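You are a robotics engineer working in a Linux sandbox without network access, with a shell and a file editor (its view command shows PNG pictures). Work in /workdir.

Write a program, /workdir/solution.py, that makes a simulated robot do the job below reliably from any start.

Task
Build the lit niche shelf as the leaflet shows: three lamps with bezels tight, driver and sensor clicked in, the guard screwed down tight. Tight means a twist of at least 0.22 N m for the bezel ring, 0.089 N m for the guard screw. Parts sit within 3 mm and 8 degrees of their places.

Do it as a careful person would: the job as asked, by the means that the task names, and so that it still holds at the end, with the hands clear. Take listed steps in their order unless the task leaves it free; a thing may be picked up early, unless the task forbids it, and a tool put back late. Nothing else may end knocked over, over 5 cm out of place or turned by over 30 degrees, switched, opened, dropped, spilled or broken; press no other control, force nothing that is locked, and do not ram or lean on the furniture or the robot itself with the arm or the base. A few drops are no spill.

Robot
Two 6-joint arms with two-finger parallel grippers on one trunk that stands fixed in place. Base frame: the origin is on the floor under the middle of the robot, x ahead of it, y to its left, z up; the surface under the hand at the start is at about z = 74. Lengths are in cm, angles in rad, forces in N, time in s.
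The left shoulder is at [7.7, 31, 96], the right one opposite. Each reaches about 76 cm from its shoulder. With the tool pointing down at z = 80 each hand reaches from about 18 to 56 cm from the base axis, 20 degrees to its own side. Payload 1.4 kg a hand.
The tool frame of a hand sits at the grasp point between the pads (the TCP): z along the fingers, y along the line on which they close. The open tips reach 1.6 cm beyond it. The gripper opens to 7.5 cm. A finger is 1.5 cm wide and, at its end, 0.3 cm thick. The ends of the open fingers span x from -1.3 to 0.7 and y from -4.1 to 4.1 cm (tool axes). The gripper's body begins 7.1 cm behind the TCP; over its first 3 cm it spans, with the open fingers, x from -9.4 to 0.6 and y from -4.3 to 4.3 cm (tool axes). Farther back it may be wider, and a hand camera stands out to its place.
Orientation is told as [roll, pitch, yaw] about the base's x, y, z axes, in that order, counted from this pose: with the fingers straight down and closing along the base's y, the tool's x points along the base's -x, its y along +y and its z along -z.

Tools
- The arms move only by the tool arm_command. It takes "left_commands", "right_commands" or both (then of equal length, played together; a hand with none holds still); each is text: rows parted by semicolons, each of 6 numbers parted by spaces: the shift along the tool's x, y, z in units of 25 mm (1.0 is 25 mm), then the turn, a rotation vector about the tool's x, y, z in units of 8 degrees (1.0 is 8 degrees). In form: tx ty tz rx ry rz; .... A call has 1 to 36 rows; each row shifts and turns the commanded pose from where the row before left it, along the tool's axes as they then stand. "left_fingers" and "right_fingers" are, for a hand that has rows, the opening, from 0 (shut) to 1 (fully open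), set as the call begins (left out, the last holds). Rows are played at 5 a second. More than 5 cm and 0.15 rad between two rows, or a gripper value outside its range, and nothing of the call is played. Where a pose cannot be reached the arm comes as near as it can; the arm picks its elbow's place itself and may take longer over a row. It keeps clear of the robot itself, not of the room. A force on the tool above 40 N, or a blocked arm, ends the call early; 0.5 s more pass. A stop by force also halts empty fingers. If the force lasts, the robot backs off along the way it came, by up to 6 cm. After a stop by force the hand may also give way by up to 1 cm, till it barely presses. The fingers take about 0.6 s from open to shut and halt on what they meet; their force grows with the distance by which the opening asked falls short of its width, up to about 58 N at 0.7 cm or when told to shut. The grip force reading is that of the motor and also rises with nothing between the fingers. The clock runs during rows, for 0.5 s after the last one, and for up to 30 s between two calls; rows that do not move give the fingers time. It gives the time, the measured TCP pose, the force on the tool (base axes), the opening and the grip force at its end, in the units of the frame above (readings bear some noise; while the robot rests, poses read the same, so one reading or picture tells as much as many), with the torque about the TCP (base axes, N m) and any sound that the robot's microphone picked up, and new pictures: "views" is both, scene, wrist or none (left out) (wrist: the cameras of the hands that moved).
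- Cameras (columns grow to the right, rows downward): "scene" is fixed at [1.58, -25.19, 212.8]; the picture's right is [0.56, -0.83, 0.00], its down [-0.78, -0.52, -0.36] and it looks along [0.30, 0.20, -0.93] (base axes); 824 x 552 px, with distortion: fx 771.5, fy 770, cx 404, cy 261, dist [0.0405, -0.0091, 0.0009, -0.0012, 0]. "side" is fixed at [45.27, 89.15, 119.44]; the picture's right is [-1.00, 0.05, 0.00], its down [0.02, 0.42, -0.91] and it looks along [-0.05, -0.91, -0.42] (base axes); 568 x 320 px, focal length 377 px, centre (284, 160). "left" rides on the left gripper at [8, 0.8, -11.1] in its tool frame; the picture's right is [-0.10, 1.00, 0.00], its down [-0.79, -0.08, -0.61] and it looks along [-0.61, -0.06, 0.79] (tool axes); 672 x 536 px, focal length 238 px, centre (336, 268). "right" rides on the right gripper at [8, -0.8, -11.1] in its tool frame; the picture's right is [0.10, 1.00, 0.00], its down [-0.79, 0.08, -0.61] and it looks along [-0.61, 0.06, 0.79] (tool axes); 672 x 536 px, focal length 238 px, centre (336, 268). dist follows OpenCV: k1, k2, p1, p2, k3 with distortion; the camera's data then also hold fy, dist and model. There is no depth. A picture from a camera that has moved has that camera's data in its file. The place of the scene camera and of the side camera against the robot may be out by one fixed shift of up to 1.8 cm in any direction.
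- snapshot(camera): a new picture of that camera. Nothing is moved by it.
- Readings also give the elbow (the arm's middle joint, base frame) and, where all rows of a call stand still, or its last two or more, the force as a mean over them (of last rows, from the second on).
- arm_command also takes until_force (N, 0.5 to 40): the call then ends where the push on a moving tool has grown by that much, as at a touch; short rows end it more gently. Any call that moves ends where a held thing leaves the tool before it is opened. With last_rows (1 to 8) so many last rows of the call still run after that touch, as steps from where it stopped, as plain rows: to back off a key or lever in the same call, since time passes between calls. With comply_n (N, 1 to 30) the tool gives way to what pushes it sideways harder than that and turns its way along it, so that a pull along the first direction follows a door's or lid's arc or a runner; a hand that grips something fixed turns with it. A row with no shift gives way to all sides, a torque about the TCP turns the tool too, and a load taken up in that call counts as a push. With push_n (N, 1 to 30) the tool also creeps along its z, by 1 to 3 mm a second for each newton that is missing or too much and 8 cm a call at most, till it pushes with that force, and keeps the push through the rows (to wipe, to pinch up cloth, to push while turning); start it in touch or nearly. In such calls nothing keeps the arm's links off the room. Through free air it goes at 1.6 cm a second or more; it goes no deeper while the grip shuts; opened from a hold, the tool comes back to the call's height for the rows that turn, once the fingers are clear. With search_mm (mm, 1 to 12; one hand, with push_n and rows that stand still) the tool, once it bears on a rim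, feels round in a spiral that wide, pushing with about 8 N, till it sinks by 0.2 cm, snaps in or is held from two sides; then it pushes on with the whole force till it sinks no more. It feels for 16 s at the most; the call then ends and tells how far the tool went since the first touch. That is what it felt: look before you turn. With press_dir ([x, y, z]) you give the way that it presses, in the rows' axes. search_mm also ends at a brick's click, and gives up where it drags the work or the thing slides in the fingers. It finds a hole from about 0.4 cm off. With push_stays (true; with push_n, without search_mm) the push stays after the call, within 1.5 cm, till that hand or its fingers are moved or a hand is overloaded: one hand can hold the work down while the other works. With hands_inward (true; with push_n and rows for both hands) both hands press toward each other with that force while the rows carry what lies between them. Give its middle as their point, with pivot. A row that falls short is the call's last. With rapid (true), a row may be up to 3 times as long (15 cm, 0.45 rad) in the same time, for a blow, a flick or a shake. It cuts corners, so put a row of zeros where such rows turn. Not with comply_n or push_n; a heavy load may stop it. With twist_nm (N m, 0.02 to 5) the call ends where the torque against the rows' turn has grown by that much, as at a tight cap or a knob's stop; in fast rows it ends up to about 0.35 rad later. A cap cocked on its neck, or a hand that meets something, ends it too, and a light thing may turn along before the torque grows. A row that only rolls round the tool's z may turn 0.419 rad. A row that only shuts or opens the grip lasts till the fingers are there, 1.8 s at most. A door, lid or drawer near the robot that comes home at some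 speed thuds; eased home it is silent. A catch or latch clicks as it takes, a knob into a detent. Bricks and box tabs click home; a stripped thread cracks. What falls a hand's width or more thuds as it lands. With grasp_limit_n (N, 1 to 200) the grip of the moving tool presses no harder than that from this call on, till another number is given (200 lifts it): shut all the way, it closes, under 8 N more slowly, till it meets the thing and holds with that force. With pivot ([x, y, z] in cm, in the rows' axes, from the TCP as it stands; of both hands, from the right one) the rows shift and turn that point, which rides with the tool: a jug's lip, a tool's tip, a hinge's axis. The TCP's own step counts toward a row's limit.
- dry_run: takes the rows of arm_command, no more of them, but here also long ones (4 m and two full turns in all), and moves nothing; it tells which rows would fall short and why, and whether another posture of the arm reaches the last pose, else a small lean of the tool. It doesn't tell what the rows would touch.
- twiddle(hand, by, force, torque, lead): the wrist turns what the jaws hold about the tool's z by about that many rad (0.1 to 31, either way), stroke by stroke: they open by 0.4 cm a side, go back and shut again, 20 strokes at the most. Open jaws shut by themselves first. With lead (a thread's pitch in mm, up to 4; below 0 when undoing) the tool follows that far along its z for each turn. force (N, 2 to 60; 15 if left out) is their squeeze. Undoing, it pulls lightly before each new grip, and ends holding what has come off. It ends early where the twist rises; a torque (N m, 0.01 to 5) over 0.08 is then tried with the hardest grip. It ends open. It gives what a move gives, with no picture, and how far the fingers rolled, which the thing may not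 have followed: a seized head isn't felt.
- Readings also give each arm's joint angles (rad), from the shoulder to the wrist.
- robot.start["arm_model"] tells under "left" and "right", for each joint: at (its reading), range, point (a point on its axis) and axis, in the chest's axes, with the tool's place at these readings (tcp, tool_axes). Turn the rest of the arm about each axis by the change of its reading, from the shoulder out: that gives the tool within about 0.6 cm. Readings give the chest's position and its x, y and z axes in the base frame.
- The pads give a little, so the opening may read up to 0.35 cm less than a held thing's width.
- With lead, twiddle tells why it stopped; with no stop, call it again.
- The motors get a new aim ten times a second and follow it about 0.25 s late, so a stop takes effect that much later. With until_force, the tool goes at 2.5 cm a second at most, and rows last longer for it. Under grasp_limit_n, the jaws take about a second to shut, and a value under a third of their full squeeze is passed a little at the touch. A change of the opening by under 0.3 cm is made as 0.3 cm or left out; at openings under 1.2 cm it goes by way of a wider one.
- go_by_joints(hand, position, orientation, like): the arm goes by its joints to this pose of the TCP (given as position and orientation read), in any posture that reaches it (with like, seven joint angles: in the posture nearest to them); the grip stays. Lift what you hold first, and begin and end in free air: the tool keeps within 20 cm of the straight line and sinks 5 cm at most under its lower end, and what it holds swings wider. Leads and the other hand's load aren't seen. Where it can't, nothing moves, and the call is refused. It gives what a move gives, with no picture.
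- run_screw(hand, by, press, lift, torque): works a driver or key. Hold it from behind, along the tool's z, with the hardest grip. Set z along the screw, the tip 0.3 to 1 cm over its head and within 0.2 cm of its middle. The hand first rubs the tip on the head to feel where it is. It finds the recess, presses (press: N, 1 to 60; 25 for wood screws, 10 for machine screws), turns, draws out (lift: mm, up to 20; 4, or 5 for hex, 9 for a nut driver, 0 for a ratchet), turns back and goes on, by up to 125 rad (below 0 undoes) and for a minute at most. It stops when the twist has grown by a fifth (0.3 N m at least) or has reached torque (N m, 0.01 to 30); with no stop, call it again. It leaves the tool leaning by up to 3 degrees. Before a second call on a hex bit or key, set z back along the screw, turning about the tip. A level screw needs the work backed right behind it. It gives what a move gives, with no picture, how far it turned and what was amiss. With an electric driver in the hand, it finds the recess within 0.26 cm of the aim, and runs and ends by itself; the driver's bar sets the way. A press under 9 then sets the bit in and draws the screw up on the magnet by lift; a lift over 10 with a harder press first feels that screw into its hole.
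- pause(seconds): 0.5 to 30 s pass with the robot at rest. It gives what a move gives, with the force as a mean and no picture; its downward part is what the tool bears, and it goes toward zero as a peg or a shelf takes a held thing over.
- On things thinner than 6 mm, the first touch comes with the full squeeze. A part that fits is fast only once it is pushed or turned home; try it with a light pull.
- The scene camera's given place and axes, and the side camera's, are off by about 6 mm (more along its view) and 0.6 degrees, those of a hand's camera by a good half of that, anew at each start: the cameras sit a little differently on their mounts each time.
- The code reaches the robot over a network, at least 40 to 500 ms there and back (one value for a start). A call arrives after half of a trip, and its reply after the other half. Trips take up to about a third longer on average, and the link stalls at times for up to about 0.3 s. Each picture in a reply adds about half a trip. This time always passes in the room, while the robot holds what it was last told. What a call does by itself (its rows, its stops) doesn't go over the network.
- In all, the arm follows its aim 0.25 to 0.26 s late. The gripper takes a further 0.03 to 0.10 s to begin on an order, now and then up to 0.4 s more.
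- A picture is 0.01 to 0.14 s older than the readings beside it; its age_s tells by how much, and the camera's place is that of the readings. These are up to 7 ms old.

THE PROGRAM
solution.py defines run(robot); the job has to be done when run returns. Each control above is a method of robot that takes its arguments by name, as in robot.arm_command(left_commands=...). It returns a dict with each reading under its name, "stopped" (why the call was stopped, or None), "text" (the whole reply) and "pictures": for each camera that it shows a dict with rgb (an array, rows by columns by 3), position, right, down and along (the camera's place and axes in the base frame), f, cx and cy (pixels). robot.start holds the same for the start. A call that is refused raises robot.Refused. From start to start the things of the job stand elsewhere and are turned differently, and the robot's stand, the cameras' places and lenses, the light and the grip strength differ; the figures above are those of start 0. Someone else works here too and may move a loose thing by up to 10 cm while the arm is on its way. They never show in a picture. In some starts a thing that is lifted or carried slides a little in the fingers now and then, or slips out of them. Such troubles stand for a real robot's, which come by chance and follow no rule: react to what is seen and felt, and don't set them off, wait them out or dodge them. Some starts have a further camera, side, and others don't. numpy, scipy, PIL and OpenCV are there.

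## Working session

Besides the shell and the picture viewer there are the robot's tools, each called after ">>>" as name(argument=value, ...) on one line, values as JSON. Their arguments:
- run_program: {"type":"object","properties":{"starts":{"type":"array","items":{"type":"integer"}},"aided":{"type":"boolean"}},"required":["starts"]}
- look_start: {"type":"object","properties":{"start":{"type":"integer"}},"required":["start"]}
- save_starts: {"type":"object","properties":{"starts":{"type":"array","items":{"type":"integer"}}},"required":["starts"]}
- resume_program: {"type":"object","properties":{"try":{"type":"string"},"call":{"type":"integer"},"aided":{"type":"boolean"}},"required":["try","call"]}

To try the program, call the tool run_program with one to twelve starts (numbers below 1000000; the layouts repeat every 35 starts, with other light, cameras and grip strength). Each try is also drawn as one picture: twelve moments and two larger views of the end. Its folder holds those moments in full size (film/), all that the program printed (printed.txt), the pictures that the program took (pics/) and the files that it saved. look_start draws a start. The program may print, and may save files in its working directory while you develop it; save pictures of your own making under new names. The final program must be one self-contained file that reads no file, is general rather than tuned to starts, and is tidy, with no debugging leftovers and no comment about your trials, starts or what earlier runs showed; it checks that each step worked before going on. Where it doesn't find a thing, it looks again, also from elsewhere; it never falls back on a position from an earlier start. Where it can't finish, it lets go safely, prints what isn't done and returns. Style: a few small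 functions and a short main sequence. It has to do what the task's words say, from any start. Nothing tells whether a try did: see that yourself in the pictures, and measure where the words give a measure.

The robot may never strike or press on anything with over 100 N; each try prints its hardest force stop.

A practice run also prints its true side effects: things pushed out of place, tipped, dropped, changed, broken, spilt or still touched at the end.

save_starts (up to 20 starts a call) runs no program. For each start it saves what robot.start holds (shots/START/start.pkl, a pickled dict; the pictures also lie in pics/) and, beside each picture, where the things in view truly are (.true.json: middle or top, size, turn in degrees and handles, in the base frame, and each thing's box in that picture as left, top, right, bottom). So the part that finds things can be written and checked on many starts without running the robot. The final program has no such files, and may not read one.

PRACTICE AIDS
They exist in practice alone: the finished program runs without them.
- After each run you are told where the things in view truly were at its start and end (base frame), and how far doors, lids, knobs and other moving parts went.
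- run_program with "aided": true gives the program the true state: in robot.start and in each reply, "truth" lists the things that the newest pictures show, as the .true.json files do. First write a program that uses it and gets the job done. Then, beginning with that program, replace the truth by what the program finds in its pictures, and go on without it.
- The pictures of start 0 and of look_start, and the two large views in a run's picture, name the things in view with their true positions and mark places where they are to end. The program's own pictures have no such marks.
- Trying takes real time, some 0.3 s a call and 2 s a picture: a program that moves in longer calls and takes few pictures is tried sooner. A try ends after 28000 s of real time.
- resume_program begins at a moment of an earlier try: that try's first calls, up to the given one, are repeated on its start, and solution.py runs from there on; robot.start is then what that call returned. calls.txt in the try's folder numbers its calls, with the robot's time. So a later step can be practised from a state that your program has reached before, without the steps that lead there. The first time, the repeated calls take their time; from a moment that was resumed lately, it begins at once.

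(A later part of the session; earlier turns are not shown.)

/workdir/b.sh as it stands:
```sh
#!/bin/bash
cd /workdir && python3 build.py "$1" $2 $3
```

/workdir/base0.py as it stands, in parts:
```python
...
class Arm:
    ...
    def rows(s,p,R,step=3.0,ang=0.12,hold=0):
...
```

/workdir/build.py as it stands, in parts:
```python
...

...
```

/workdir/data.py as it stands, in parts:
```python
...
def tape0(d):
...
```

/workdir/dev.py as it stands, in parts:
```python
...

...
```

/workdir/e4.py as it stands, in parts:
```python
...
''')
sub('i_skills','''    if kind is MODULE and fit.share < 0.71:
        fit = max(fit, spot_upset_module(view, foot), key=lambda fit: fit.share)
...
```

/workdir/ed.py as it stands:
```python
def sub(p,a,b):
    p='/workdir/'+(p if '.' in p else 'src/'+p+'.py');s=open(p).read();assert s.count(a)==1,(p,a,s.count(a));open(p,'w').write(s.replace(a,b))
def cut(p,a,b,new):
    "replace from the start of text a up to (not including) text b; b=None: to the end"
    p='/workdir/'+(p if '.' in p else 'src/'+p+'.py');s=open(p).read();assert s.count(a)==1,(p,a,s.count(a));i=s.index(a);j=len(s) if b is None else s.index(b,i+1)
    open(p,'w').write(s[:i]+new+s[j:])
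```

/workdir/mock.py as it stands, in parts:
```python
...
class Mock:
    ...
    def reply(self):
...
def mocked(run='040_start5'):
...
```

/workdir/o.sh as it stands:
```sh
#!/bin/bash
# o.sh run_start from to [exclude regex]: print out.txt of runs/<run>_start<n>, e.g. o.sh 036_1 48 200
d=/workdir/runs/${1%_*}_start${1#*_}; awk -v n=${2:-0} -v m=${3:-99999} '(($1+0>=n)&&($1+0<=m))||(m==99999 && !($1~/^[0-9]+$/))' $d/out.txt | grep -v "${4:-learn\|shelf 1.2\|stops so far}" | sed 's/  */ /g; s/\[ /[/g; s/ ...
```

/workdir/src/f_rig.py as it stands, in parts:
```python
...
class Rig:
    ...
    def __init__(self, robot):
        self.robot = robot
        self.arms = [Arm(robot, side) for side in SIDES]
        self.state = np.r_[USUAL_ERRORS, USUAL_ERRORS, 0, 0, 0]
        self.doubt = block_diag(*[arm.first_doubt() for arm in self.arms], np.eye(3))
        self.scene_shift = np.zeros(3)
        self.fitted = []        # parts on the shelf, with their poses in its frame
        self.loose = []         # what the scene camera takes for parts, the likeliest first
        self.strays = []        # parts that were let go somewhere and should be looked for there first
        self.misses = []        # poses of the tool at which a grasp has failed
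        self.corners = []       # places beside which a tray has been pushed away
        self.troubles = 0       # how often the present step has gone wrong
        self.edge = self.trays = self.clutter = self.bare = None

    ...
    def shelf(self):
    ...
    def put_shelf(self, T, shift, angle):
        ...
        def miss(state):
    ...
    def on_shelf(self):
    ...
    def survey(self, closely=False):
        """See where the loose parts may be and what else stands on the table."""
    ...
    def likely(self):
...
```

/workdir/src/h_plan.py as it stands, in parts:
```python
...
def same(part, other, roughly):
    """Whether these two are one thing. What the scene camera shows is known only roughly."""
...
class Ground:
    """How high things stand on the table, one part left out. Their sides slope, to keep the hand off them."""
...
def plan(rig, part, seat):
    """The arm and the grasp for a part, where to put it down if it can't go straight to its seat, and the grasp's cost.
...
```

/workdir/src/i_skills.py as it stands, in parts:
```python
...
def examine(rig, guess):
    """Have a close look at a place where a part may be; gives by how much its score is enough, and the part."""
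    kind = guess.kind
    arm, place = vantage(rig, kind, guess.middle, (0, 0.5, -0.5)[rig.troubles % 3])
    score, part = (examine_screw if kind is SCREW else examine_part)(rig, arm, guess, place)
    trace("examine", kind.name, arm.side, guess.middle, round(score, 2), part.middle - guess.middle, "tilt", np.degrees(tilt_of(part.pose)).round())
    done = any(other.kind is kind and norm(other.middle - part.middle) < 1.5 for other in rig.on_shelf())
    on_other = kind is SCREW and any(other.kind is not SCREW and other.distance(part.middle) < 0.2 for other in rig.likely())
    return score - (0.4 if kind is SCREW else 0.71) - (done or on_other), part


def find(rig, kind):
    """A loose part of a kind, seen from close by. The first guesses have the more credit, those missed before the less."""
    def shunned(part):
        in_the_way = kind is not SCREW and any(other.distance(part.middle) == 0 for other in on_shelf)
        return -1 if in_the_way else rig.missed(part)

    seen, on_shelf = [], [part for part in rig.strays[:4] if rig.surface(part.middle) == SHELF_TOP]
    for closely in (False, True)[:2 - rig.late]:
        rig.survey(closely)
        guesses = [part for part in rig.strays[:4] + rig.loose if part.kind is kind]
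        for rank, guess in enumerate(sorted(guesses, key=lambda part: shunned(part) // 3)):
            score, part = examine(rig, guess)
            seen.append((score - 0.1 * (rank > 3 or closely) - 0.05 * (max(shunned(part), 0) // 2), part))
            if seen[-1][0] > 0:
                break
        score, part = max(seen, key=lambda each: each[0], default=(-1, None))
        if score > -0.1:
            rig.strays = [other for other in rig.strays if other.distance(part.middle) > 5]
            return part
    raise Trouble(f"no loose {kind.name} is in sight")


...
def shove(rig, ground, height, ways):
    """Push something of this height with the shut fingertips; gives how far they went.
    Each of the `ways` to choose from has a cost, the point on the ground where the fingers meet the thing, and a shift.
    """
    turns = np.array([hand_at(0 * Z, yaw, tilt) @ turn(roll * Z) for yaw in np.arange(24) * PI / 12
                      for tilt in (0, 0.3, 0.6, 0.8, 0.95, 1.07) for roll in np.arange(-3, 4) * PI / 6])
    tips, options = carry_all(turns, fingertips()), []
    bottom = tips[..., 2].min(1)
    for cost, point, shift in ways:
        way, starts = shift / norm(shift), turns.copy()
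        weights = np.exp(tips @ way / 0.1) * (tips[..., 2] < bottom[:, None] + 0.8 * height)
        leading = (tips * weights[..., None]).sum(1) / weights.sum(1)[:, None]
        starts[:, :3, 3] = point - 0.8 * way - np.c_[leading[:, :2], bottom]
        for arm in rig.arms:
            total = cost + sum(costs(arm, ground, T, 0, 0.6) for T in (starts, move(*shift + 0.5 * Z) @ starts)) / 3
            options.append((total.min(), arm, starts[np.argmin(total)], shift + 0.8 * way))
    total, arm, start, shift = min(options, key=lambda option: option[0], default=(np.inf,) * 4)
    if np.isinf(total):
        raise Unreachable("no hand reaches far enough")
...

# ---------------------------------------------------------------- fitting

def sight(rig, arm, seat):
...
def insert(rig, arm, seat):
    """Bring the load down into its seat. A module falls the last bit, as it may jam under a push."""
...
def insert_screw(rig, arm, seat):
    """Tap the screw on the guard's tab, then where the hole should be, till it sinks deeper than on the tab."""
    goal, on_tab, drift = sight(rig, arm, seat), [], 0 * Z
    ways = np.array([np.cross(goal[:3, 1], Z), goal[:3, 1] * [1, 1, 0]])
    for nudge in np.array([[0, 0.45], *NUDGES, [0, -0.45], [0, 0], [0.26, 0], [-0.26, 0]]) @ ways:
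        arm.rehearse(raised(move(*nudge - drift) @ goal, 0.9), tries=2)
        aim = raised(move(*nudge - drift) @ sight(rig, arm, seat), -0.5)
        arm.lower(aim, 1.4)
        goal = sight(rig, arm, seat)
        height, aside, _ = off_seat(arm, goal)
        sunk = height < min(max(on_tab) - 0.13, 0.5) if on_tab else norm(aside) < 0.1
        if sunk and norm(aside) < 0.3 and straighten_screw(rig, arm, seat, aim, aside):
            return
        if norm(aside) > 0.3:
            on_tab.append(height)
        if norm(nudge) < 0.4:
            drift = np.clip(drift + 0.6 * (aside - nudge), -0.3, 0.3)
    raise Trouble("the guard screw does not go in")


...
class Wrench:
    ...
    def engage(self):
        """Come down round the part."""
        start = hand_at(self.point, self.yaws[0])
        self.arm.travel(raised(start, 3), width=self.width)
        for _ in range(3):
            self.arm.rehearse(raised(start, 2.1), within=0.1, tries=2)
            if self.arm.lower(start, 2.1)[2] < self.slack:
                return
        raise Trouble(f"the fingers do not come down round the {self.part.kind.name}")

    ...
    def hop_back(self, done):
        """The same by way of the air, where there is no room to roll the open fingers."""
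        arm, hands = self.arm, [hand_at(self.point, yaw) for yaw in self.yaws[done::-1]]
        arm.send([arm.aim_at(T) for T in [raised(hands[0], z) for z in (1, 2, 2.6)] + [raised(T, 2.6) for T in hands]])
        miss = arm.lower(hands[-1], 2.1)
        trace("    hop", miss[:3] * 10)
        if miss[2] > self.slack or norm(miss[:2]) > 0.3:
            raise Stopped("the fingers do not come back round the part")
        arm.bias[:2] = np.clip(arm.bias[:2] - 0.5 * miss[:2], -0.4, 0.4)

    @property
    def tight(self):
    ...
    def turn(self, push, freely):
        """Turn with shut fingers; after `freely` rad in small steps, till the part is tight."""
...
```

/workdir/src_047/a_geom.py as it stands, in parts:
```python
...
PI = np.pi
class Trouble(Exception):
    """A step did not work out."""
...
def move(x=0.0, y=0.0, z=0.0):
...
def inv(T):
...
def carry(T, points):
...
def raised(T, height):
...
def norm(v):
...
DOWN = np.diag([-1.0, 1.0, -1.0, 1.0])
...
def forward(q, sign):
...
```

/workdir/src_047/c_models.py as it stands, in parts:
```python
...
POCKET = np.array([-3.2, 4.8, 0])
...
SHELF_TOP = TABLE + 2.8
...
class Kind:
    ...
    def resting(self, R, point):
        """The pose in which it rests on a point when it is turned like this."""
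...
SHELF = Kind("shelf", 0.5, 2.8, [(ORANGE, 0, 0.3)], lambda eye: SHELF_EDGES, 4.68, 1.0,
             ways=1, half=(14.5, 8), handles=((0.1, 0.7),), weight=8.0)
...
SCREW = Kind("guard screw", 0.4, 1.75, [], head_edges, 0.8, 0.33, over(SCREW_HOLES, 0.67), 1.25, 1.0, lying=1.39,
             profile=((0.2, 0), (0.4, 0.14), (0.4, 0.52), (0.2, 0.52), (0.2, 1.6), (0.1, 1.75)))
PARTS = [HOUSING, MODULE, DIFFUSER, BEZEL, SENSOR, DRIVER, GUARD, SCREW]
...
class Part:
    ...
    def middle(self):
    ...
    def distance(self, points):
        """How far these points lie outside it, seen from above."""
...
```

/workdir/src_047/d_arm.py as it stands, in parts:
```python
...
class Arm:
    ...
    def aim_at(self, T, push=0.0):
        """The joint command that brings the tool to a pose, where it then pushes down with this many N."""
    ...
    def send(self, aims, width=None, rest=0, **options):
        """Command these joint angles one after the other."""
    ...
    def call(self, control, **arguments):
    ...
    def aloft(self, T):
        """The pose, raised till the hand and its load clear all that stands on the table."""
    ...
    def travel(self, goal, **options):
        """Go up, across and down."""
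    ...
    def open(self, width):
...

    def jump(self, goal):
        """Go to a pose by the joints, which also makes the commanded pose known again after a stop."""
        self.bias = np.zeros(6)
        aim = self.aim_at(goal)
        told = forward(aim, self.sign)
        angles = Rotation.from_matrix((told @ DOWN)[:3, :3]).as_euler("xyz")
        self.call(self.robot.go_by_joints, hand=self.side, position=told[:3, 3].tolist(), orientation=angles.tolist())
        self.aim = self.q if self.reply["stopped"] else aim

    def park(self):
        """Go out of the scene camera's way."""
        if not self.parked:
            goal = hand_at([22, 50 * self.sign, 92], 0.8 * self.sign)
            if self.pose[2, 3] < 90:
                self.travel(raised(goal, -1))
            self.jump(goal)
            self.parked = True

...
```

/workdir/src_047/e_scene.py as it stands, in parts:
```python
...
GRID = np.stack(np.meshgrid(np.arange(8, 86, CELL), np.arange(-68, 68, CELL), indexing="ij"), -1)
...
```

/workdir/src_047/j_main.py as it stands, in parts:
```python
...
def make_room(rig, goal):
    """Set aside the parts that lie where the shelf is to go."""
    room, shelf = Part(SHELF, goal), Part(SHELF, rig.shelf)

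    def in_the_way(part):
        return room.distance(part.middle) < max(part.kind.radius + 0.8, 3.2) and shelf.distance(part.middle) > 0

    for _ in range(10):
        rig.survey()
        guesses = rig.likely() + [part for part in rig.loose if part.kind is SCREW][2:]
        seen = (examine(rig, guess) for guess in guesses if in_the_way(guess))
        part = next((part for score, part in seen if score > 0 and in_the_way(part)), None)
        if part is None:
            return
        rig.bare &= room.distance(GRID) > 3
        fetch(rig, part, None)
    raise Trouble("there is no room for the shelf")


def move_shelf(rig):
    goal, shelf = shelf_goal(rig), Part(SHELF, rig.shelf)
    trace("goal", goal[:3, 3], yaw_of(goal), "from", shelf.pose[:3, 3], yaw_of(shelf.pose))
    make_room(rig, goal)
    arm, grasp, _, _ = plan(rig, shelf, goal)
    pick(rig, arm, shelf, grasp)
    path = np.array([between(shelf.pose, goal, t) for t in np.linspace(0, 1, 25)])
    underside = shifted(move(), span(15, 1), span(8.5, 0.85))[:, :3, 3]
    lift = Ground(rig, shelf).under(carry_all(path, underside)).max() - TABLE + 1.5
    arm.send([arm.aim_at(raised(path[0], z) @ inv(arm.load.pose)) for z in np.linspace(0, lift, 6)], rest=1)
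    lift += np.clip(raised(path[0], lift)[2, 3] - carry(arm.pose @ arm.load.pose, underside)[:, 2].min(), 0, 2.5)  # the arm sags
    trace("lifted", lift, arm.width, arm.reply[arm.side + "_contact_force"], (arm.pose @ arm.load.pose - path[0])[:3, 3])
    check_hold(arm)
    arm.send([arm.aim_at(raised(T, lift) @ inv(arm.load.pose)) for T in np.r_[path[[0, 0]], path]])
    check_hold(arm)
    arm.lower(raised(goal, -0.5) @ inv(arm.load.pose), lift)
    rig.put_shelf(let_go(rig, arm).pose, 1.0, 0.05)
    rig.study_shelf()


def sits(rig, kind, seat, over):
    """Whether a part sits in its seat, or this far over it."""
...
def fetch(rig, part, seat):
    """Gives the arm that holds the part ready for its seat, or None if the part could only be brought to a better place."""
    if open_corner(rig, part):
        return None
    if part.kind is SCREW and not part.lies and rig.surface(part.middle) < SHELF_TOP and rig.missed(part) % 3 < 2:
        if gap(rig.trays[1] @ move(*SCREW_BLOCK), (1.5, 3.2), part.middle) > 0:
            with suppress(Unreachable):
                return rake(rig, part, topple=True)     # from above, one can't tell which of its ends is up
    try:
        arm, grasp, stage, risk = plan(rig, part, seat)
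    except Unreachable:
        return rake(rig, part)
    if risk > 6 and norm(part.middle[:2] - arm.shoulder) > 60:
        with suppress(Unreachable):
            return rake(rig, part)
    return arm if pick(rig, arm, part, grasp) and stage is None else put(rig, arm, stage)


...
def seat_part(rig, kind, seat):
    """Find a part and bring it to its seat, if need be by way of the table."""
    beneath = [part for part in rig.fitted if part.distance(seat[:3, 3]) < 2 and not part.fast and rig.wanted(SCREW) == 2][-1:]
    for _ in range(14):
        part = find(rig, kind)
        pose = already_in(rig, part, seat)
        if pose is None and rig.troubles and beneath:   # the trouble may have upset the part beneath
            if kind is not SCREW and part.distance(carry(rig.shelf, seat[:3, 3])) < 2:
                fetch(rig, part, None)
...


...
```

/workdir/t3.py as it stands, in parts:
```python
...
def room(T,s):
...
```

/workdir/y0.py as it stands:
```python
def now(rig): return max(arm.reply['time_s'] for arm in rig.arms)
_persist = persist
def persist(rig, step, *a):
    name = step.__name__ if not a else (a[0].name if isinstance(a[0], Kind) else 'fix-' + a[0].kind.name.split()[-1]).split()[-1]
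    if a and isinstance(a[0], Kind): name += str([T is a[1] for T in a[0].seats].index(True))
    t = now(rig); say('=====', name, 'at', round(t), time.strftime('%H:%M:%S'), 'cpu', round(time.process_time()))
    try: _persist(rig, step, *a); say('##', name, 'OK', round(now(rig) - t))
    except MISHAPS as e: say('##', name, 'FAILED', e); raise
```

View /workdir/v/a.png

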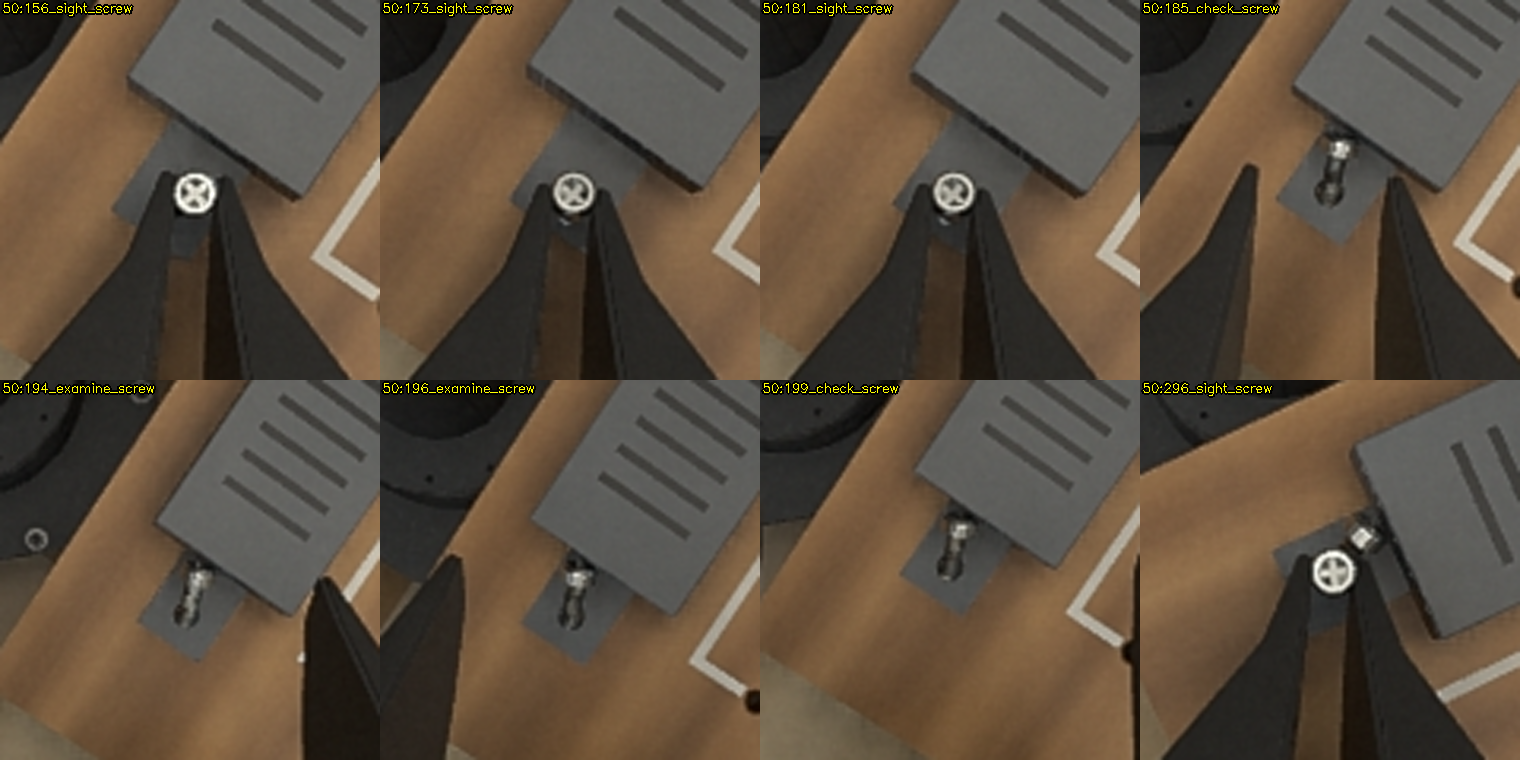

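```bash
cd /workdir; sed -n 150,232p src/c_models.py; python3 - <<'E'
import glob,re
for d in sorted(glob.glob('runs/048_start*')+glob.glob('runs/046_start*')):
    cur=None;out=[]
    for l in open(d+'/out.txt'):
        if '=====' in l: cur='screw' in l and 'fix' not in l
        if cur and 'off seat' in l:
            v=[float(x) for x in re.findall(r'-?\d+\.\d*',l.split('off seat')[1].split(']')[0])]
            out.append('%.1f@%.1f'%(v[2],(v[0]**2+v[1]**2)**.5))
        if cur and ' shut ' in l: out.append('|')
        if cur and 'check guard screw' in l: out.append('OK')
        if cur and 'TROUBLE' in l and out and '@' in out[-1]: out.append('FAIL')
    if any('@' in o for o in out) and '50' not in d: print(d[5:],' '.join(out)[:330])
E
```

```text
    depth: float            # how far the fingers reach down its sides
    seats: list = ()        # where its top belongs on the shelf
    entry: float = 0.0      # how far over its seat it meets the rim of its hole
    short: float = 0.0      # how far over its seat it stays till it is pressed or turned home
    ways: int = 0           # in how many turns it fits; 0 for all
    half: tuple = (0, 0)
    handles: tuple = ((0, 0),)
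    weight: float = 0.0
    leans: float = 0.0      # how far it may lean where it lies
    lying: float = 0.0      # its tilt when it lies on its side, if it is apt to
    profile: tuple = ()     # radius and depth of rings round it, unless it is as wide all the way down

    def outline(self):
        a = np.arange(16) * PI / 8 + 0.01
        out = np.c_[np.cos(a), np.sin(a)]
        rings = self.profile or ((self.radius, 0), (self.radius, self.height))
        return np.vstack([np.c_[r * out + np.sign(out) * self.half, 0 * a - depth] for r, depth in rings])

    def resting(self, R, point):
        """The pose in which it rests on a point when it is turned like this."""
        middle = carry(R, -self.height / 2 * Z)
        return move(*point - np.r_[middle[:2], carry(R, self.outline())[:, 2].min()]) @ R

    def on_side(self, n, tilt=None):
        return [turn(a * Z) @ turn((self.lying if tilt is None else tilt) * Y) for a in np.arange(n) * 2 * PI / n]


def over(points, height):
    return [move(*point + height * Z) for point in points]


SHELF = Kind("shelf", 0.5, 2.8, [(ORANGE, 0, 0.3)], lambda eye: SHELF_EDGES, 4.68, 1.0,
             ways=1, half=(14.5, 8), handles=((0.1, 0.7),), weight=8.0)
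HOUSING = Kind("lamp housing", 2.9, 2.6, [(BLACK, 0, 1.4), (METAL, 2.2, 2.6)], housing_edges, 4.86, 0.5,
               over(LAMPS, 1.2), 1.4, ways=1, leans=0.35)
MODULE = Kind("light module", 2.1, 2.4, [(YELLOW, 0, 0.6), (WHITE, 1.2, 1.8)], module_edges, 4.1, 0.75,
              over(LAMPS, 2.1), 1.5, ways=2, leans=0.8)
DIFFUSER = Kind("diffuser", 2.45, 1.2, [(CREAM, 0, 2.2)], diffuser_edges, 4.76, 0.8, over(LAMPS, 2.4), 0.9,
                leans=0.3)
BEZEL = Kind("bezel ring", 2.85, 2.3, [(BLACK, 2.0, 2.7), (SHADED, 3.6, 4.2)], bezel_edges, 5.62, 1.2,
             over(LAMPS, 2.7), 2.0, 0.45, leans=0.3)
SENSOR = Kind("touch sensor", 1.1, 2.2, [(SENSOR_TOP, 0, 0.9), (SHADED, 1.6, 2.1), (SHADED, 1.6, 2.1)], sensor_edges,
              2.1, 0.55, over([SENSOR_HOLE], 1.0), 1.2, 0.25, leans=0.3, lying=1.45,
              profile=((1.1, 0), (1.1, 1.0), (0.76, 2.2)))
DRIVER = Kind("plug-in driver", 0.3, 3.2, [(WHITE, 0, 0.2)], driver_edges, 3.55, 0.8, over([POCKET], 1.0), 2.2, 0.25,
              ways=1, half=(5.2, 1.5), handles=((2.0, 0), (0, 0)), leans=0.4)
GUARD = Kind("driver guard", 0.3, 1.3, [(GREY, 0, 0.2)], guard_edges, 4.25, 0.95, over([POCKET], 1.3), 1.0,
             ways=2, half=(5.55, 1.85), handles=((0, 0), (3, 0), (-3, 0)), leans=0.3)
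SCREW = Kind("guard screw", 0.4, 1.75, [], head_edges, 0.8, 0.33, over(SCREW_HOLES, 0.67), 1.25, 1.0, lying=1.39,
             profile=((0.2, 0), (0.4, 0.14), (0.4, 0.52), (0.2, 0.52), (0.2, 1.6), (0.1, 1.75)))
PARTS = [HOUSING, MODULE, DIFFUSER, BEZEL, SENSOR, DRIVER, GUARD, SCREW]


@dataclass(eq=False)
class Part:
    kind: Kind
    pose: np.ndarray
    sightings: list = field(default_factory=list)   # lines of sight through its top, as pairs of points
    turned: float = 0.0                             # how far it has been screwed in
    fast: bool = False                              # whether it has clicked in or is tight

    @property
    def middle(self):
        return carry(self.pose, -self.kind.height / 2 * Z)

    @property
    def lies(self):
        return abs(self.pose[2, 2]) < 0.6

    @property
    def upset(self):
        """Whether it is a module that has fallen on its rim or its face."""
        return self.kind is MODULE and self.pose[2, 2] < 0.4

    @property
    def depth(self):
        """How far the fingers reach down its sides."""
        return self.kind.depth + self.upset * (0.5 + 1.4 * self.lies)

    def distance(self, points):
        """How far these points lie outside it, seen from above."""
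        centre = move(*self.middle) @ turn(yaw_of(self.pose) * Z)
        return np.maximum(gap(centre, self.kind.half, points) - self.kind.radius, 0)
046_start10 | -0.8@4.4 -3.6@0.3 -3.6@0.3 OK | | 2.0@6.0 -0.5@0.3 -0.5@0.3 OK
046_start12 | | | 1.2@4.7 -1.3@0.1 -1.3@0.1 OK | | | 3.3@4.9 2.5@0.5 1.0@0.6 1.0@0.6 OK
046_start21 | | | 4.8@3.5 2.3@0.2 2.3@0.2 OK | | | 5.7@6.3 3.1@0.4 3.1@0.4 OK
046_start25 | | 3.1@4.9 2.5@1.6 1.0@2.5 1.0@2.5 1.0@2.2 0.8@2.1 OK
046_start26 | | 1.5@3.9 -1.0@0.4 -1.0@0.4 OK | | | | 2.3@4.8 -0.2@0.9 -0.2@0.9 OK
046_start3 | | 5.8@6.1 3.3@0.1 3.3@0.1 OK | | 4.7@5.8 2.2@0.2 2.2@0.2 OK
046_start30 | | | 4.6@6.3 FAIL | 5.7@7.3 3.2@0.4 3.2@0.4 OK | | | | -0.3@0.5 -0.6@0.5 -0.7@0.5 FAIL
046_start32 | | 2.5@4.3 0.3@0.4 0.3@0.4 OK | | 2.6@3.6 1.1@0.4 1.1@0.4 OK
048_start37 | | 0.8@5.2 -1.5@0.8 OK | | 0.4@4.8 -0.4@0.2 -2.4@0.7 OK
048_start42 | | 1.9@3.6 -0.8@0.6 OK | | | 2.7@6.0 -0.0@0.9 OK
048_start45 | -3.3@3.9 -4.1@0.3 -4.1@0.8 -3.4@2.5 -4.3@3.3 -3.6@3.4 -3.5@3.2 -3.8@5.6 -3.3@0.9 -2.6@3.3 -3.4@0.8 FAIL | 1.7@5.7 -0.6@0.3 OK | | -0.1@3.1 0.8@1.1 -2.8@0.6 OK
048_start46 | | | | 2.2@7.4 -0.3@0.7 OK
048_start48 | 1.2@3.8 -0.2@0.2 OK | 1.1@5.3 -0.5@0.3 OK
048_start53 | | | 4.8@3.3 2.0@0.7 OK | | | 1.6@5.2 -0.6@0.2 OK
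048_start54 | | 3.5@5.8 1.3@0.3 OK | | | | | 2.2@3.9 -1.3@0.2 OK
048_start55 | | 1.6@6.1 -0.9@0.4 OK | | | | | 1.5@3.8 -1.2@0.5 OK
048_start57 | | | 3.3@5.1 -0.8@4.5 1.3@3.3 0.9@0.8 FAIL | | 7.8@5.4 0.6@0.1 OK |
048_start61 | 3.7@4.3 -0.6@0.4 OK | | 2.2@5.1 0.5@1.6 0.5@1.6 0.4@1.6 -1.3@0.2 OK
048_start69 | 2.0@5.2 -0.8@0.1 OK | | 2.5@5.0 -0.4@0.2 OK
```

```bash
cd /workdir; ./o.sh 048_57 285 2000 'rehearse\|learn\|shelf \|settle\|track\|off seat\|load \|  back\|  hop\|stroke\|  end\|centre\|check driver\|shove [de]\|examine guard screw [a-z]* \[[-0-9. ]*\] 0\.[012]' 130 | head -60; sed -n 40,66p src/c_models.py; grep -n -A8 "^FINGER_INSIDE" src/*.py
```

```text
 285 touch [7.8 0. -7.] [-6.7 -0.2 1.6]
 286 touch [1.1 0. -1.] [0.7 -1.2 1.6]
 287 shut 0.0 0.1
 287 TROUBLE the fingers did not get the guard screw
 298 examine guard screw right [52.9 -38.7 74.5] 0.5 [0.3 0.2 0.6] tilt 80.0
 301 plan guard screw [52.4 -38.1 75.3] tilt 80.0 right direct 4.9 best 4.9 take 3.1 hand tilt 44.0 None
 309 touch [0.6 -0.2 -0.6] [1.6 -0.4 0.3]
 310 shut 0.78 39.5
 337 TROUBLE the guard screw is not where it was
 348 examine guard screw right [33.1 -10. 77.7] 0.4 [0.5 1.3 -0.2] tilt 180.0
 354 examine guard screw right [69.9 -32.9 73.6] 0.44 [-0.5 0.6 1.3] tilt 80.0
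 357 plan guard screw [70.1 -32.8 75.1] tilt 80.0 right direct inf best 15.4 take 2.8 hand tilt 46.0 (array([52.8, -29.1, 75.4]), 
 364 touch [-1.4 0.9 1.4] [2.7 -2. 0.4]
 365 touch [-0.3 0.2 0.3] [1.6 -0.3 0.5]
 366 shut 0.78 41.2
 379 examine guard screw right [52.9 -30. 75.4] 0.56 [0.1 -0.4 0.] tilt 80.0
 379 plan guard screw [53. -29.5 75.6] tilt 80.0 right direct 5.1 best 5.1 take 3.2 hand tilt 44.0 None
 387 touch [-0.5 1.7 1.6] [1.6 -3. 0.3]
 388 touch [-0. 0. 0.] [0.7 0.2 0.4]
 389 shut 0.78 40.8
 405 check guard screw [0.2 -0. 0.] 0.0001867563102564418 [-0. -0. 0.]
 405 ## screw0 OK 676
 405 ===== screw1 at 974 15:14:36 cpu 81
 412 examine guard screw right [33.1 -10. 77.7] 0.63 [0.1 0. -0.] tilt 0.0
 452 examine guard screw right [36.5 -8.9 76.4] 0.43 [-2.9 0.2 1.2] tilt 180.0
 458 examine guard screw left [36.2 10.4 76.4] 0.53 [-3.4 0.7 -1.6] tilt 0.0
 458 plan guard screw [32.9 11.1 75.7] tilt 0.0 left direct inf best inf take inf hand tilt 132.0 None
 458 TROUBLE no hand reaches far enough
 469 examine guard screw right [33.1 -10. 77.7] 0.6 [0. 0.1 -0.] tilt 0.0
 473 examine guard screw right [37.3 -27.5 74.5] 0.36 [2.6 3.1 1.9] tilt 80.0
 491 examine guard screw left [51.9 29.3 74.5] 0.32 [1.1 3.2 -0.7] tilt 80.0
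 507 examine guard screw right [36.5 -8.9 76.4] 0.44 [-2.8 0.1 1.3] tilt 180.0
 513 examine guard screw left [36.2 10.4 76.4] 0.5 [-3.2 0.7 0.2] tilt 180.0
 513 plan guard screw [33. 11.1 75.7] tilt 180.0 left direct inf best inf take inf hand tilt 48.0 None
 513 TROUBLE no hand reaches far enough
 524 examine guard screw right [33.1 -10. 77.7] 0.65 [0.1 0. -0.] tilt 0.0
 528 examine guard screw right [37.3 -27.5 74.5] 0.41 [4.9 2.6 -1.] tilt 80.0
 562 examine guard screw right [36.5 -8.9 76.4] 0.48 [-2.8 0.2 1.2] tilt 180.0
 568 examine guard screw left [36.2 10.4 76.4] 0.51 [-3.2 0.8 -0.6] tilt 0.0
 568 plan guard screw [33.7 -8.8 76.7] tilt 180.0 left direct inf best inf take inf hand tilt 48.0 None
 568 TROUBLE no hand reaches far enough
 617 examine guard screw right [36.5 -8.9 76.4] 0.44 [-2.8 0.2 1.2] tilt 180.0
 623 examine guard screw left [36.2 10.4 76.4] 0.52 [-3.1 1. 0.6] tilt 80.0
 623 plan guard screw [33.3 10.6 77.2] tilt 80.0 right direct 4.9 best 4.9 take 2.4 hand tilt 44.0 None
 627 TROUBLE the guard screw is not where it was
 637 examine guard screw right [37.3 -27.5 74.5] 0.35 [2.8 3.4 1.7] tilt 80.0
 661 examine guard screw left [51.9 29.3 74.5] 0.33 [0.9 3.2 -0.3] tilt 80.0
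 671 examine guard screw right [36.5 -8.9 76.4] 0.37 [-3. 0.3 1.3] tilt 180.0
 677 examine guard screw left [36.2 10.4 76.4] 0.51 [-3.1 0.7 -0.7] tilt 0.0
 682 examine guard screw left [33.2 11.4 77.] 0.5 [0.4 0.1 -0.9] tilt 80.0
 682 plan guard screw [33.1 11.1 76.6] tilt 0.0 left direct 22.6 best 22.6 take 20.7 hand tilt 24.0 None
 682 TROUBLE no hand reaches far enough
 725 examine guard screw right [36.5 -8.9 76.4] 0.45 [-2.8 0.2 3.] tilt 180.0
 731 examine guard screw left [36.2 10.4 76.4] 0.52 [-2.9 0.7 -1.1] tilt 80.0
 731 plan guard screw [33.7 -8.8 78.5] tilt 180.0 left direct inf best inf take 4.1 hand tilt 48.0 None
 731 TROUBLE no hand reaches far enough
 780 examine guard screw right [36.5 -8.9 76.4] 0.4 [-2.8 0. 2.3] tilt 180.0
 786 examine guard screw left [36.2 10.4 76.4] 0.53 [-2.9 0.8 -1.1] tilt 80.0
 786 plan guard screw [32.5 11.1 75.5] tilt 80.0 left direct inf best inf take inf hand tilt 148.0 None
 786 TROUBLE no hand reaches far enough
        for outline, across in ((FINGER_INSIDE, -Y), (FINGER_OUTSIDE, Y)):
            p = on_finger(outline, width, sign)
            rows += [line(a, b, sign * across, LIGHTER, 0.2) for a, b in zip(p, p[1:])]
        rows.append(line(*on_finger([[0.51, 0.05, 1.55], [0.51, 0.25, 1.55]], width, sign), X + Z, LIGHTER, 0.07))
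    return np.vstack(rows)


LAMPS = [np.array([x, -4.2, 0]) for x in (-9.6, 0, 9.6)]
KEY = np.array([0, 3.7, 0])
POCKET = np.array([-3.2, 4.8, 0])
SCREW_HOLES = [POCKET + 7.3 * s * X for s in (-1, 1)]
SENSOR_HOLE = np.array([10.8, 4.8, 0])
SHELF_TOP = TABLE + 2.8
# The white channels on the shelf, the housings' lugs and the holes in the guard's tabs: middle and half sides.
SHELF_MARKS = ([((0.6, 1.5, 0), 10.4, 0.2), ((0, 2.3, 0), 0.2, 0.8), ((10.8, 2.8, 0), 0.2, 1.3)]
               + [(c + 5 * Y, 0.2, 0.8) for c in LAMPS] + [(c + [0, 3.5, 0.2], 0.65, 0.75) for c in LAMPS]
               + [(c + 0.1 * Z, 0.27, 0.27) for c in SCREW_HOLES])


def shelf_edges():
    rows = [arc(c, 2.635, LIGHTER) for c in LAMPS] + [arc(c + KEY, 0.315, LIGHTER, 8) for c in LAMPS]
    rows += [arc(c, 0.21, LIGHTER, 8) for c in SCREW_HOLES] + [arc(SENSOR_HOLE, 0.81, LIGHTER, 16)]
    rows += [rectangle(POCKET, 5.535, 1.84, LIGHTER), rectangle([0, 0, 0], 15, 8.5, BLUER - 0.7 * X, 1.0, 0.5)]
    for s in (-1, 1):
        h = 0.155 * s
        rows += [line([a, 1.5 + h, 0], [b, 1.5 + h, 0], s * Y, -BLUER) for a, b in ((-9.2, -0.5), (0.5, 9.1))]
        rows += [line([x + h, a, 0], [x + h, b, 0], s * X, -BLUER, 0.3) for x, a, b in
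src/c_models.py:7:FINGER_INSIDE = np.array([[0.45, 0.02, 1.55], [-0.55, 0.02, 1.51], [-0.87, 0.02, 1.27], [-1.11, 0.02, 0.92],
src/c_models.py-8-                          [-1.61, 0.03, 0.33], [-2.13, 0.04, -0.24], [-2.9, 0.09, -1.08], [-3.66, 0.15, -1.89],
src/c_models.py-9-                          [-4.43, 0.2, -2.74]])
src/c_models.py-10-FINGER_OUTSIDE = np.array([[0.52, 0.3, 1.34], [0.52, 0.43, 0.69], [0.53, 0.55, 0.0], [0.55, 0.69, -0.81],
src/c_models.py-11-                           [0.55, 0.83, -1.39], [0.58, 1.04, -1.93], [0.59, 1.43, -2.86], [0.58, 1.93, -4.04],
src/c_models.py-12-                           [0.55, 2.24, -4.71], [0.47, 2.5, -5.41]])
src/c_models.py-13-FINGER_ROOT = np.array([[0.5, 2.6, -7.0], [0.5, 0.3, -7.0], [-7.0, 0.3, -5.5]])
src/c_models.py-14-
src/c_models.py-15-
```

```bash
cd /workdir; grep -h -B1 go_by runs/048_start48/calls.txt | cut -c1-150 | head -24; cat t117.py | head -30; sed -n '/^def inverse/,/^def /p' src/a_geom.py
```

```text
1 2.0 s go_by_joints
2 4.1 s go_by_joints
--
10 28.7 s arm_command
11 29.8 s go_by_joints
--
18 54.1 s arm_command
19 55.2 s go_by_joints
--
41 120.1 s arm_command
42 121.2 s go_by_joints
--
49 143.7 s arm_command
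50 144.8 s go_by_joints
--
76 219.8 s arm_command
77 220.9 s go_by_joints
--
90 250.0 s arm_command
91 251.1 s go_by_joints
--
140 395.7 s arm_command
141 396.9 s go_by_joints
--
# cmd - read at the top of each hop, under several ways of composing the rows
from data import *
import sys
def comp(C,v,how):
    if how=='base': return C@pose_of(v)
    if how=='r2': return C@pose_of((v/U).round(2)*U)
    if how=='r3': return C@pose_of((v/U).round(3)*U)
    if how=='r4': return C@pose_of((v/U).round(4)*U)
U=np.repeat([2.5,np.radians(8)],3)
for spec in sys.argv[1:]:
    run,side,rng=spec.split(':'); lo,hi=map(int,rng.split('-')); tp=tape0('runs/'+run.replace('_','_start')); print(spec)
    for how in ('base','r2','r3'):
        C=read_pose(tp[0][2],side); out=[]
        for i in range(1,hi+1):
            n,a,r=tp[i]
            if n=='go_by_joints' and a['hand']==side:
                C=move(*a['position']); C[:3,:3]=Rotation.from_euler('xyz',a['orientation']).as_matrix(); C=C@DOWN
            if side+'_commands' in a:
                for row in a[side+'_commands'].split(';'): C=comp(C,np.array(row.split(),float)*U,how)
                if r['stopped']: C=read_pose(r,side)
                if i>=lo and a[side+'_commands'].count(';')==18: out.append(np.r_[i,(10*(C-read_pose(r,side))[:3,3]).round()].astype(int).tolist())
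        print(' ',how,' '.join(str(o).replace(' ','') for o in out[::2]))
def inverse(T, sign):
    """Joint angles for a pose or a stack of poses; the elbow's angle is negative where it is too far."""
    wrist = T[..., :3, 3] - T[..., :3, :3] @ HAND - [6, 30 * sign, 96]
    swing = np.arctan2(wrist[..., 1], wrist[..., 0])
    R = T[..., :3, :3] * [-1, 1, -1]
    c, s = np.cos(swing)[..., None], np.sin(swing)[..., None]
    ahead, across = c * R[..., 0, :] + s * R[..., 1, :], c * R[..., 1, :] - s * R[..., 0, :]
    pitch = np.arctan2(ahead[..., 2], R[..., 2, 2])
    lean = -np.arcsin(np.clip(across[..., 2], -1, 1))
    roll = np.arctan2(across[..., 0], across[..., 1])
    x = norm(wrist[..., :2]) - 2 + WRIST * np.sin(pitch)
    z = wrist[..., 2] + WRIST * np.cos(pitch)
    a, b = UPPER_ARM, norm(FOREARM)
    cosine = (x * x + z * z - a * a - b * b) / (2 * a * b)
    bend = np.arccos(np.clip(cosine, -1, 1))
    shoulder = np.arctan2(x, z) - np.arctan2(b * np.sin(bend), a + b * np.cos(bend))
    elbow = np.where(cosine > 1, -cosine, bend + np.arctan2(FOREARM[2], FOREARM[0]))
    return np.stack([-sign * swing, shoulder, elbow, pitch - shoulder - elbow + PI, PI / 2 + sign * lean,
                     sign * roll], -1)


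def jacobian(q, sign):
```

```bash
cd /workdir; ./o.sh 048_48 330 470 'learn\|shelf \|settle\|track\|off seat\|load ' 120 | head -100
```

```text
 331 rehearse [0.8 2.4 3.1 -0.1 -0.2 0.1]
 332 rehearse [1.7 0.4 0.1 -0.2 -0.1 0.1]
 334 rehearse [0.2 -1.6 1.7 -0.6 -0. 0.]
 335 rehearse [-0.6 1.5 -0.9 0.2 0.1 0.]
 338 stroke 18.7 0.78 46.4 [1.3 0.1 1.7]
 339 end 2.3 0.78 46.3 [-1.7 -1.4 1.7] twists [5]
 342 hop [-0.2 -0.6 0.6]
 344 stroke 21.1 0.78 43.8 [0.2 -0.2 0.2]
 345 end 2.3 0.78 43.6 [-0.8 -0.8 0.6] twists [10]
 347 centre left 19 [271.1 -62.6 785.2] 89.1
 349 hop [-1.6 1.1 1.5]
 351 stroke 23.4 0.78 47.3 [-0.6 -0. 1.3]
 352 end 2.3 0.78 47.0 [-1.6 -1.1 1.1] twists [2]
 355 hop [-0.3 0.5 1.4]
 357 stroke 25.7 0.78 46.7 [0.9 0.1 1.3]
 358 end 2.3 0.78 46.3 [-1.6 -1.6 1.2] twists [9]
 360 centre left 19 [270.7 -63.1 785.] 89.1
 362 hop [0.3 0.7 2.4]
 364 stroke 28.1 0.78 46.8 [0.8 0.6 2.3]
 365 end 2.3 0.78 46.4 [-1.2 -0.8 2.] twists [10]
 368 hop [-1. 1.2 1.9]
 370 stroke 30.4 0.78 44.0 [-0.5 0.7 1.9]
 371 end 2.3 0.78 43.9 [-1.9 -0.4 1.8] twists [11]
 373 centre left 19 [270.7 -62.8 785.2] 89.2
 375 hop [-0.1 0.9 2.5]
 380 rehearse [1. 3.3 2.8 -0.2 -0. -0.]
 381 rehearse [1.9 0.2 1.8 -0.2 -0.3 0.4]
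 384 rehearse [0.2 2.3 3.6 -0.2 -0.3 0.3]
 385 rehearse [1.2 -0.2 -0.2 -0.6 -0.1 0.2]
 386 standing 0.36562769880120527 -0.7419302717021026
 389 rehearse [1.5 1.6 3.9 -0.5 -0.3 0.2]
 390 rehearse [1. 1.8 -0.5 -0. 0.2 0.2]
 392 stroke 32.8 0.78 59.1 [-0.9 1.2 0.3]
 393 end 2.3 0.78 59.2 [-1.2 1.6 0.] twists [8]
 396 hop [-2.6 0.4 -0.1]
 397 stroke 35.1 0.78 59.4 [-2.6 0.6 0.1]
 398 end 2.3 0.78 59.1 [-1. 1.8 0.1] twists [25]
 400 centre left 19 [270.2 -61.7 785.1] 89.0
 402 hop [-0.7 0.7 1.2]
 403 stroke 37.4 0.73 58.9 [-1. 0.1 1.1]
 404 end 2.3 0.73 58.9 [0.9 2.9 1.7] twists [22]
 407 hop [-0.9 0.4 0.4]
 408 stroke 39.8 0.73 59.3 [-0.7 0.1 0.8]
 409 end 2.3 0.73 58.6 [0.5 3. 1.5] twists [28]
 411 centre left 19 [269.7 -61.6 785.] 88.9
 413 hop [0.5 -0.2 1.1]
 414 stroke 42.1 0.73 59.2 [0.2 0.2 0.9]
 415 end 2.3 0.73 58.8 [0.8 2.9 1.8] twists [27]
 418 hop [0.5 1.2 0.6]
 419 ## fix-screw OK 498
 419 ===== fix-screw at 1204 15:23:11 cpu 49
 423 centre right 23 [271.8 85.5 785.1] 89.3
 425 rehearse [0.8 0.1 0.8 0.4 0. 0.]
 428 stroke 0.0 0.78 44.1 [1.1 0. 1.6]
 429 end 2.9 0.78 44.0 [-0.7 -0. 1.2] twists [10]
 432 hop [0.6 0.7 2.5]
 434 stroke 2.9 0.78 44.5 [0.8 0.4 2.5]
 435 end 2.9 0.78 45.2 [-0.5 0.1 1.8] twists [7]
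 437 centre right 23 [271.7 86.3 785.3] 89.2
 439 hop [1.3 1.2 1.7]
 441 stroke 5.7 0.78 42.7 [0.9 0.2 1.8]
 442 end 2.9 0.78 41.9 [0.1 0. 1.5] twists [7]
 445 hop [1.1 2. 2.3]
 447 stroke 8.6 0.78 44.4 [0.5 0.6 0.5]
 448 end 2.9 0.78 43.9 [-0.4 0. 0.7] twists [15]
 450 centre right 23 [271.1 87.1 785.3] 89.3
 452 hop [2. -0.3 2.5]
 454 stroke 11.4 0.78 44.0 [1.6 -0.3 2.]
 455 end 2.9 0.78 43.9 [0.8 -0.5 1.5] twists [12]
 458 hop [1.6 1.6 3.]
 460 centre right 23 [271.5 86.9 785.1] 89.2
 462 rehearse [0.5 -0.2 1. 0.2 0. 0.3]
 465 stroke 14.3 0.78 46.7 [1.7 0.1 1.5]
 466 end 2.9 0.78 46.6 [0.4 -0.3 1.2] twists [15]
 468 centre right 23 [271.6 87.3 785.4] 89.2
 470 hop [2.7 0.4 2.3]
```

```bash
cd /workdir; cp -r src src_048; python3 - <<'E'
from data import *
tp=tape0('runs/048_start48'); print([k for k in tp[5][2] if 'joint' in k], tp[5][2]['left_joint angles'] if 'left_joint angles' in tp[5][2] else None)
E
python3 - <<'E'
from ed import *
cut('d_arm','    def jump(self, goal):','    def park(self):','''    def jump(self, goal, bias=0.0):
        """Go to a pose by the joints, which also makes the commanded pose known again after a stop or after many rows."""
        self.bias = np.zeros(6) + bias
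        aim = self.aim_at(goal)
        told = forward(aim, self.sign)
        angles = Rotation.from_matrix((told @ DOWN)[:3, :3]).as_euler("xyz")
        self.call(self.robot.go_by_joints, hand=self.side, position=told[:3, 3].tolist(), orientation=angles.tolist(),
                  like=list(self.reply[self.side + "_joint angles"]))
        self.aim = self.q if self.reply["stopped"] else aim

''')
sub('i_skills','''        self.arm.travel(raised(start, 3), width=self.width)
        for _ in range(3):
''','''        self.arm.travel(self.arm.aloft(start), width=self.width)
        self.arm.jump(self.arm.aloft(start))
        for _ in range(3):
''')
sub('i_skills','''        arm.send([arm.aim_at(T) for T in [raised(hands[0], z) for z in (1, 2, 2.6)] + [raised(T, 2.6) for T in hands]])
''','''        arm.send([arm.aim_at(T) for T in [raised(hands[0], z) for z in (1, 2, 3)] + [arm.aloft(T) for T in hands]])
        arm.jump(arm.aloft(hands[-1]), arm.bias)
''')
sub('i_skills','''        arm.bias[:2] = np.clip(arm.bias[:2] - 0.5 * miss[:2], -0.4, 0.4)

    @property''','''        arm.bias[:3] = np.clip(arm.bias[:3] - [0.5, 0.5, 0.3] * miss[:3], -0.4, 0.4)

    @property''')
sub('i_skills','height < min(max(on_tab) - 0.13, 0.5) if on_tab','height < min(np.median(on_tab) - 0.13, 0.5) if on_tab')
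sub('i_skills','''        if norm(aside) > 0.3:
            on_tab.append(height)''','''        if norm(aside) > 0.3 or (on_tab and not sunk):
            on_tab.append(height)''')
sub('i_skills','bottom[:, None] + 0.8 * height)','bottom[:, None] + 0.8 * max(height, 0.2))')
sub('i_skills','''    on_other = kind is SCREW and any(other.kind is not SCREW and other.distance(part.middle) < 0.2 for other in rig.likely())
''','''    others = [other for other in rig.likely() + rig.on_shelf() if other.kind not in (SCREW, SHELF)]
    on_other = kind is SCREW and any(other.distance(part.middle) < 0.2 for other in others)
''')
sub('i_skills','''# ---------------------------------------------------------------- fitting
''','''def sweep_tab(rig, seat):
    """Brush a screw that has fallen over beside its hole off the guard's tab, toward the lamps."""
    point = carry(rig.shelf, POCKET + [0.94, 0, 0] * (seat[:3, 3] - POCKET) + [0, 1.2, 0.9])
    shift = shove(rig, Ground(rig), 0.5, [(0, point, -4.4 * rig.shelf[:3, 1])])
    rig.strays.insert(0, Part(SCREW, move(*point + shift)))


# ---------------------------------------------------------------- fitting
''')
sub('j_main','''    if risk > 6 and norm(part.middle[:2] - arm.shoulder) > 60:
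''','''    if norm(part.middle[:2] - arm.shoulder) > (64.5 if part.kind is SCREW and risk < 9 else 60 if risk > 6 else np.inf):
''')
cut('j_main','    for _ in range(10):\n        rig.survey()','def move_shelf','''    false = []
    for _ in range(20):
        rig.survey()
        guesses = [guess for guess in rig.likely() + [part for part in rig.loose if part.kind is SCREW][2:]
                   if in_the_way(guess) and not any(guess.kind is other.kind and same(guess, other, False) for other in false)]
        if not guesses:
            return
        for guess in guesses:
            score, part = examine(rig, guess)
            if score > 0 and in_the_way(part):
                rig.bare &= room.distance(GRID) > 3
                fetch(rig, part, None)
                break
            false.append(guess)
    raise Trouble("there is no room for the shelf")


''')
sub('j_main','''    for _ in range(14):
        part = find(rig, kind)
''','''    fallen = [part for part in rig.strays if part.kind is kind is SCREW and part.distance(carry(rig.shelf, seat[:3, 3])) < 1.2]
    if fallen:
        rig.strays = [part for part in rig.strays if part not in fallen]
        if sits(rig, kind, seat, kind.short):
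            return rig.fitted.append(Part(kind, seat))
        sweep_tab(rig, seat)
    for _ in range(14):
        part = find(rig, kind)
''')
E
cat mock.py | head -60
```

```text
['left_joint angles', 'right_joint angles', "left joints allow a turn about the tool's z of"] [0.658, 0.836, 0.0, 1.152, 1.002, 1.562, -0.002]
from data import *
class Mock:
    """ideal arms without contacts; pictures are stale"""
    Refused=KeyError
    def __init__(self,played,rig):
        self.start=played.start;self.r=dict(rig.arms[0].reply);self.t=0
        self.cmd={a.side:forward(a.aim,a.sign) for a in rig.arms};self.w={s:7.5 for s in SIDES};self.thing=0;self.rows=0
    def reply(self):
        r=dict(self.r,stopped=None,text='',pictures=self.start['pictures'],time_s=self.t)
        for s,T in self.cmd.items():
            r[s+'_position']=T[:3,3];r[s+'_orientation']=Rotation.from_matrix((T@DOWN)[:3,:3]).as_euler('xyz');r[s+'_width']=max(self.w[s],self.thing);r[s+'_grasp_force']=50
        return r
    def arm_command(self,**a):
        assert 1<=a.get('grasp_limit_n',1)<=200
        for s in SIDES:
            if s+'_commands' in a:
                rows=a[s+'_commands'].split(';');assert len(rows)<=36 and rows[0]
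                for row in rows:
                    v=np.array(row.split(),float)*np.repeat([2.5,np.radians(8)],3);assert norm(v[:3])<5 and norm(v[3:])<.15
                    self.cmd[s]=self.cmd[s]@pose_of(v);self.t+=.2
                self.t+=.7
                if s+'_fingers' in a: self.w[s]=7.5*a[s+'_fingers']
        return self.reply()
    def go_by_joints(self,hand,position,orientation):
        M=move(*position);M[:3,:3]=Rotation.from_euler('xyz',orientation).as_matrix();self.cmd[hand]=M@DOWN;self.t+=1;return self.reply()
    def snapshot(self,camera): return self.reply()
def mocked(run='040_start5'):
    r=Played(run);rig=Rig(r);rig.calibrate();m=Mock(r,rig);rig.robot=m
    for a in rig.arms: a.robot=m
    rig.survey();rig.sight_shelf=lambda *a:rig.shelf
    return rig,m
```

```bash
cd /workdir; sed -i 's/def go_by_joints(self,hand,position,orientation)/def go_by_joints(self,hand,position,orientation,like=None)/' mock.py; python3 - <<'E'
from ed import *
sub('j_main','''    if norm(part.middle[:2] - arm.shoulder) > (64.5 if part.kind is SCREW and risk < 9 else 60 if risk > 6 else np.inf):
''','''    remote, small = norm(part.middle[:2] - arm.shoulder), part.kind is SCREW
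    if (remote > 60 and risk > 6 + 3 * small) or (remote > 64.5 and small):
''')
sub('f_rig','''        self.corners = [] ''','''        self.blanks = []        # guesses of the scene camera at which a close look has shown nothing
        self.corners = [] ''')
sub('i_skills','''    seen, on_shelf = [], [''','''    def blank(guess):
        return guess in rig.loose and any(other.kind is kind and same(guess, other, False) for other in rig.blanks)

    seen, on_shelf = [], [''')
sub('i_skills','''key=lambda part: shunned(part) // 3)):
            score, part = examine(rig, guess)
''','''key=lambda part: (shunned(part) // 3, blank(part)))):
            score, part = examine(rig, guess)
            rig.blanks += [guess] * int(score < -0.12 and guess in rig.loose)
''')
E
./b.sh y0.py; cat > t119.py <<'E'
from mock import *
rig,m=mocked('048_start50')
rig.put_shelf(move(32,0,SHELF_TOP)@turn(PI/2*Z),.1,.01)
rig.fitted=[Part(k,T) for k in PARTS[:-1] for T in k.seats]
for seat in SCREW.seats:
    sweep_tab(rig,seat); print(carry(inv(rig.shelf),rig.strays[0].middle))
    p=Part(SCREW,rig.shelf@SCREW.resting(turn(PI*(seat[0,3]>0)*Z)@turn(SCREW.lying*Y),carry(inv(rig.shelf),rig.strays[0].middle)*[1,1,0]))
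    for a in (0,.8,1.6,2.4,3.1,4,4.8):
        q=Part(SCREW,move(*p.middle)@turn(a*Z)@move(*-p.middle)@p.pose)
        try: plan(rig,q,rig.shelf@seat)
        except Exception as e: print(e)
E
python3 t119.py 2>&1 | tail -20; grep -v learn out.txt 2>/dev/null | tail -30 | cut -c1-170
```

```text
[-10.062   1.656   0.025]
[3.662 1.666 0.025]
```

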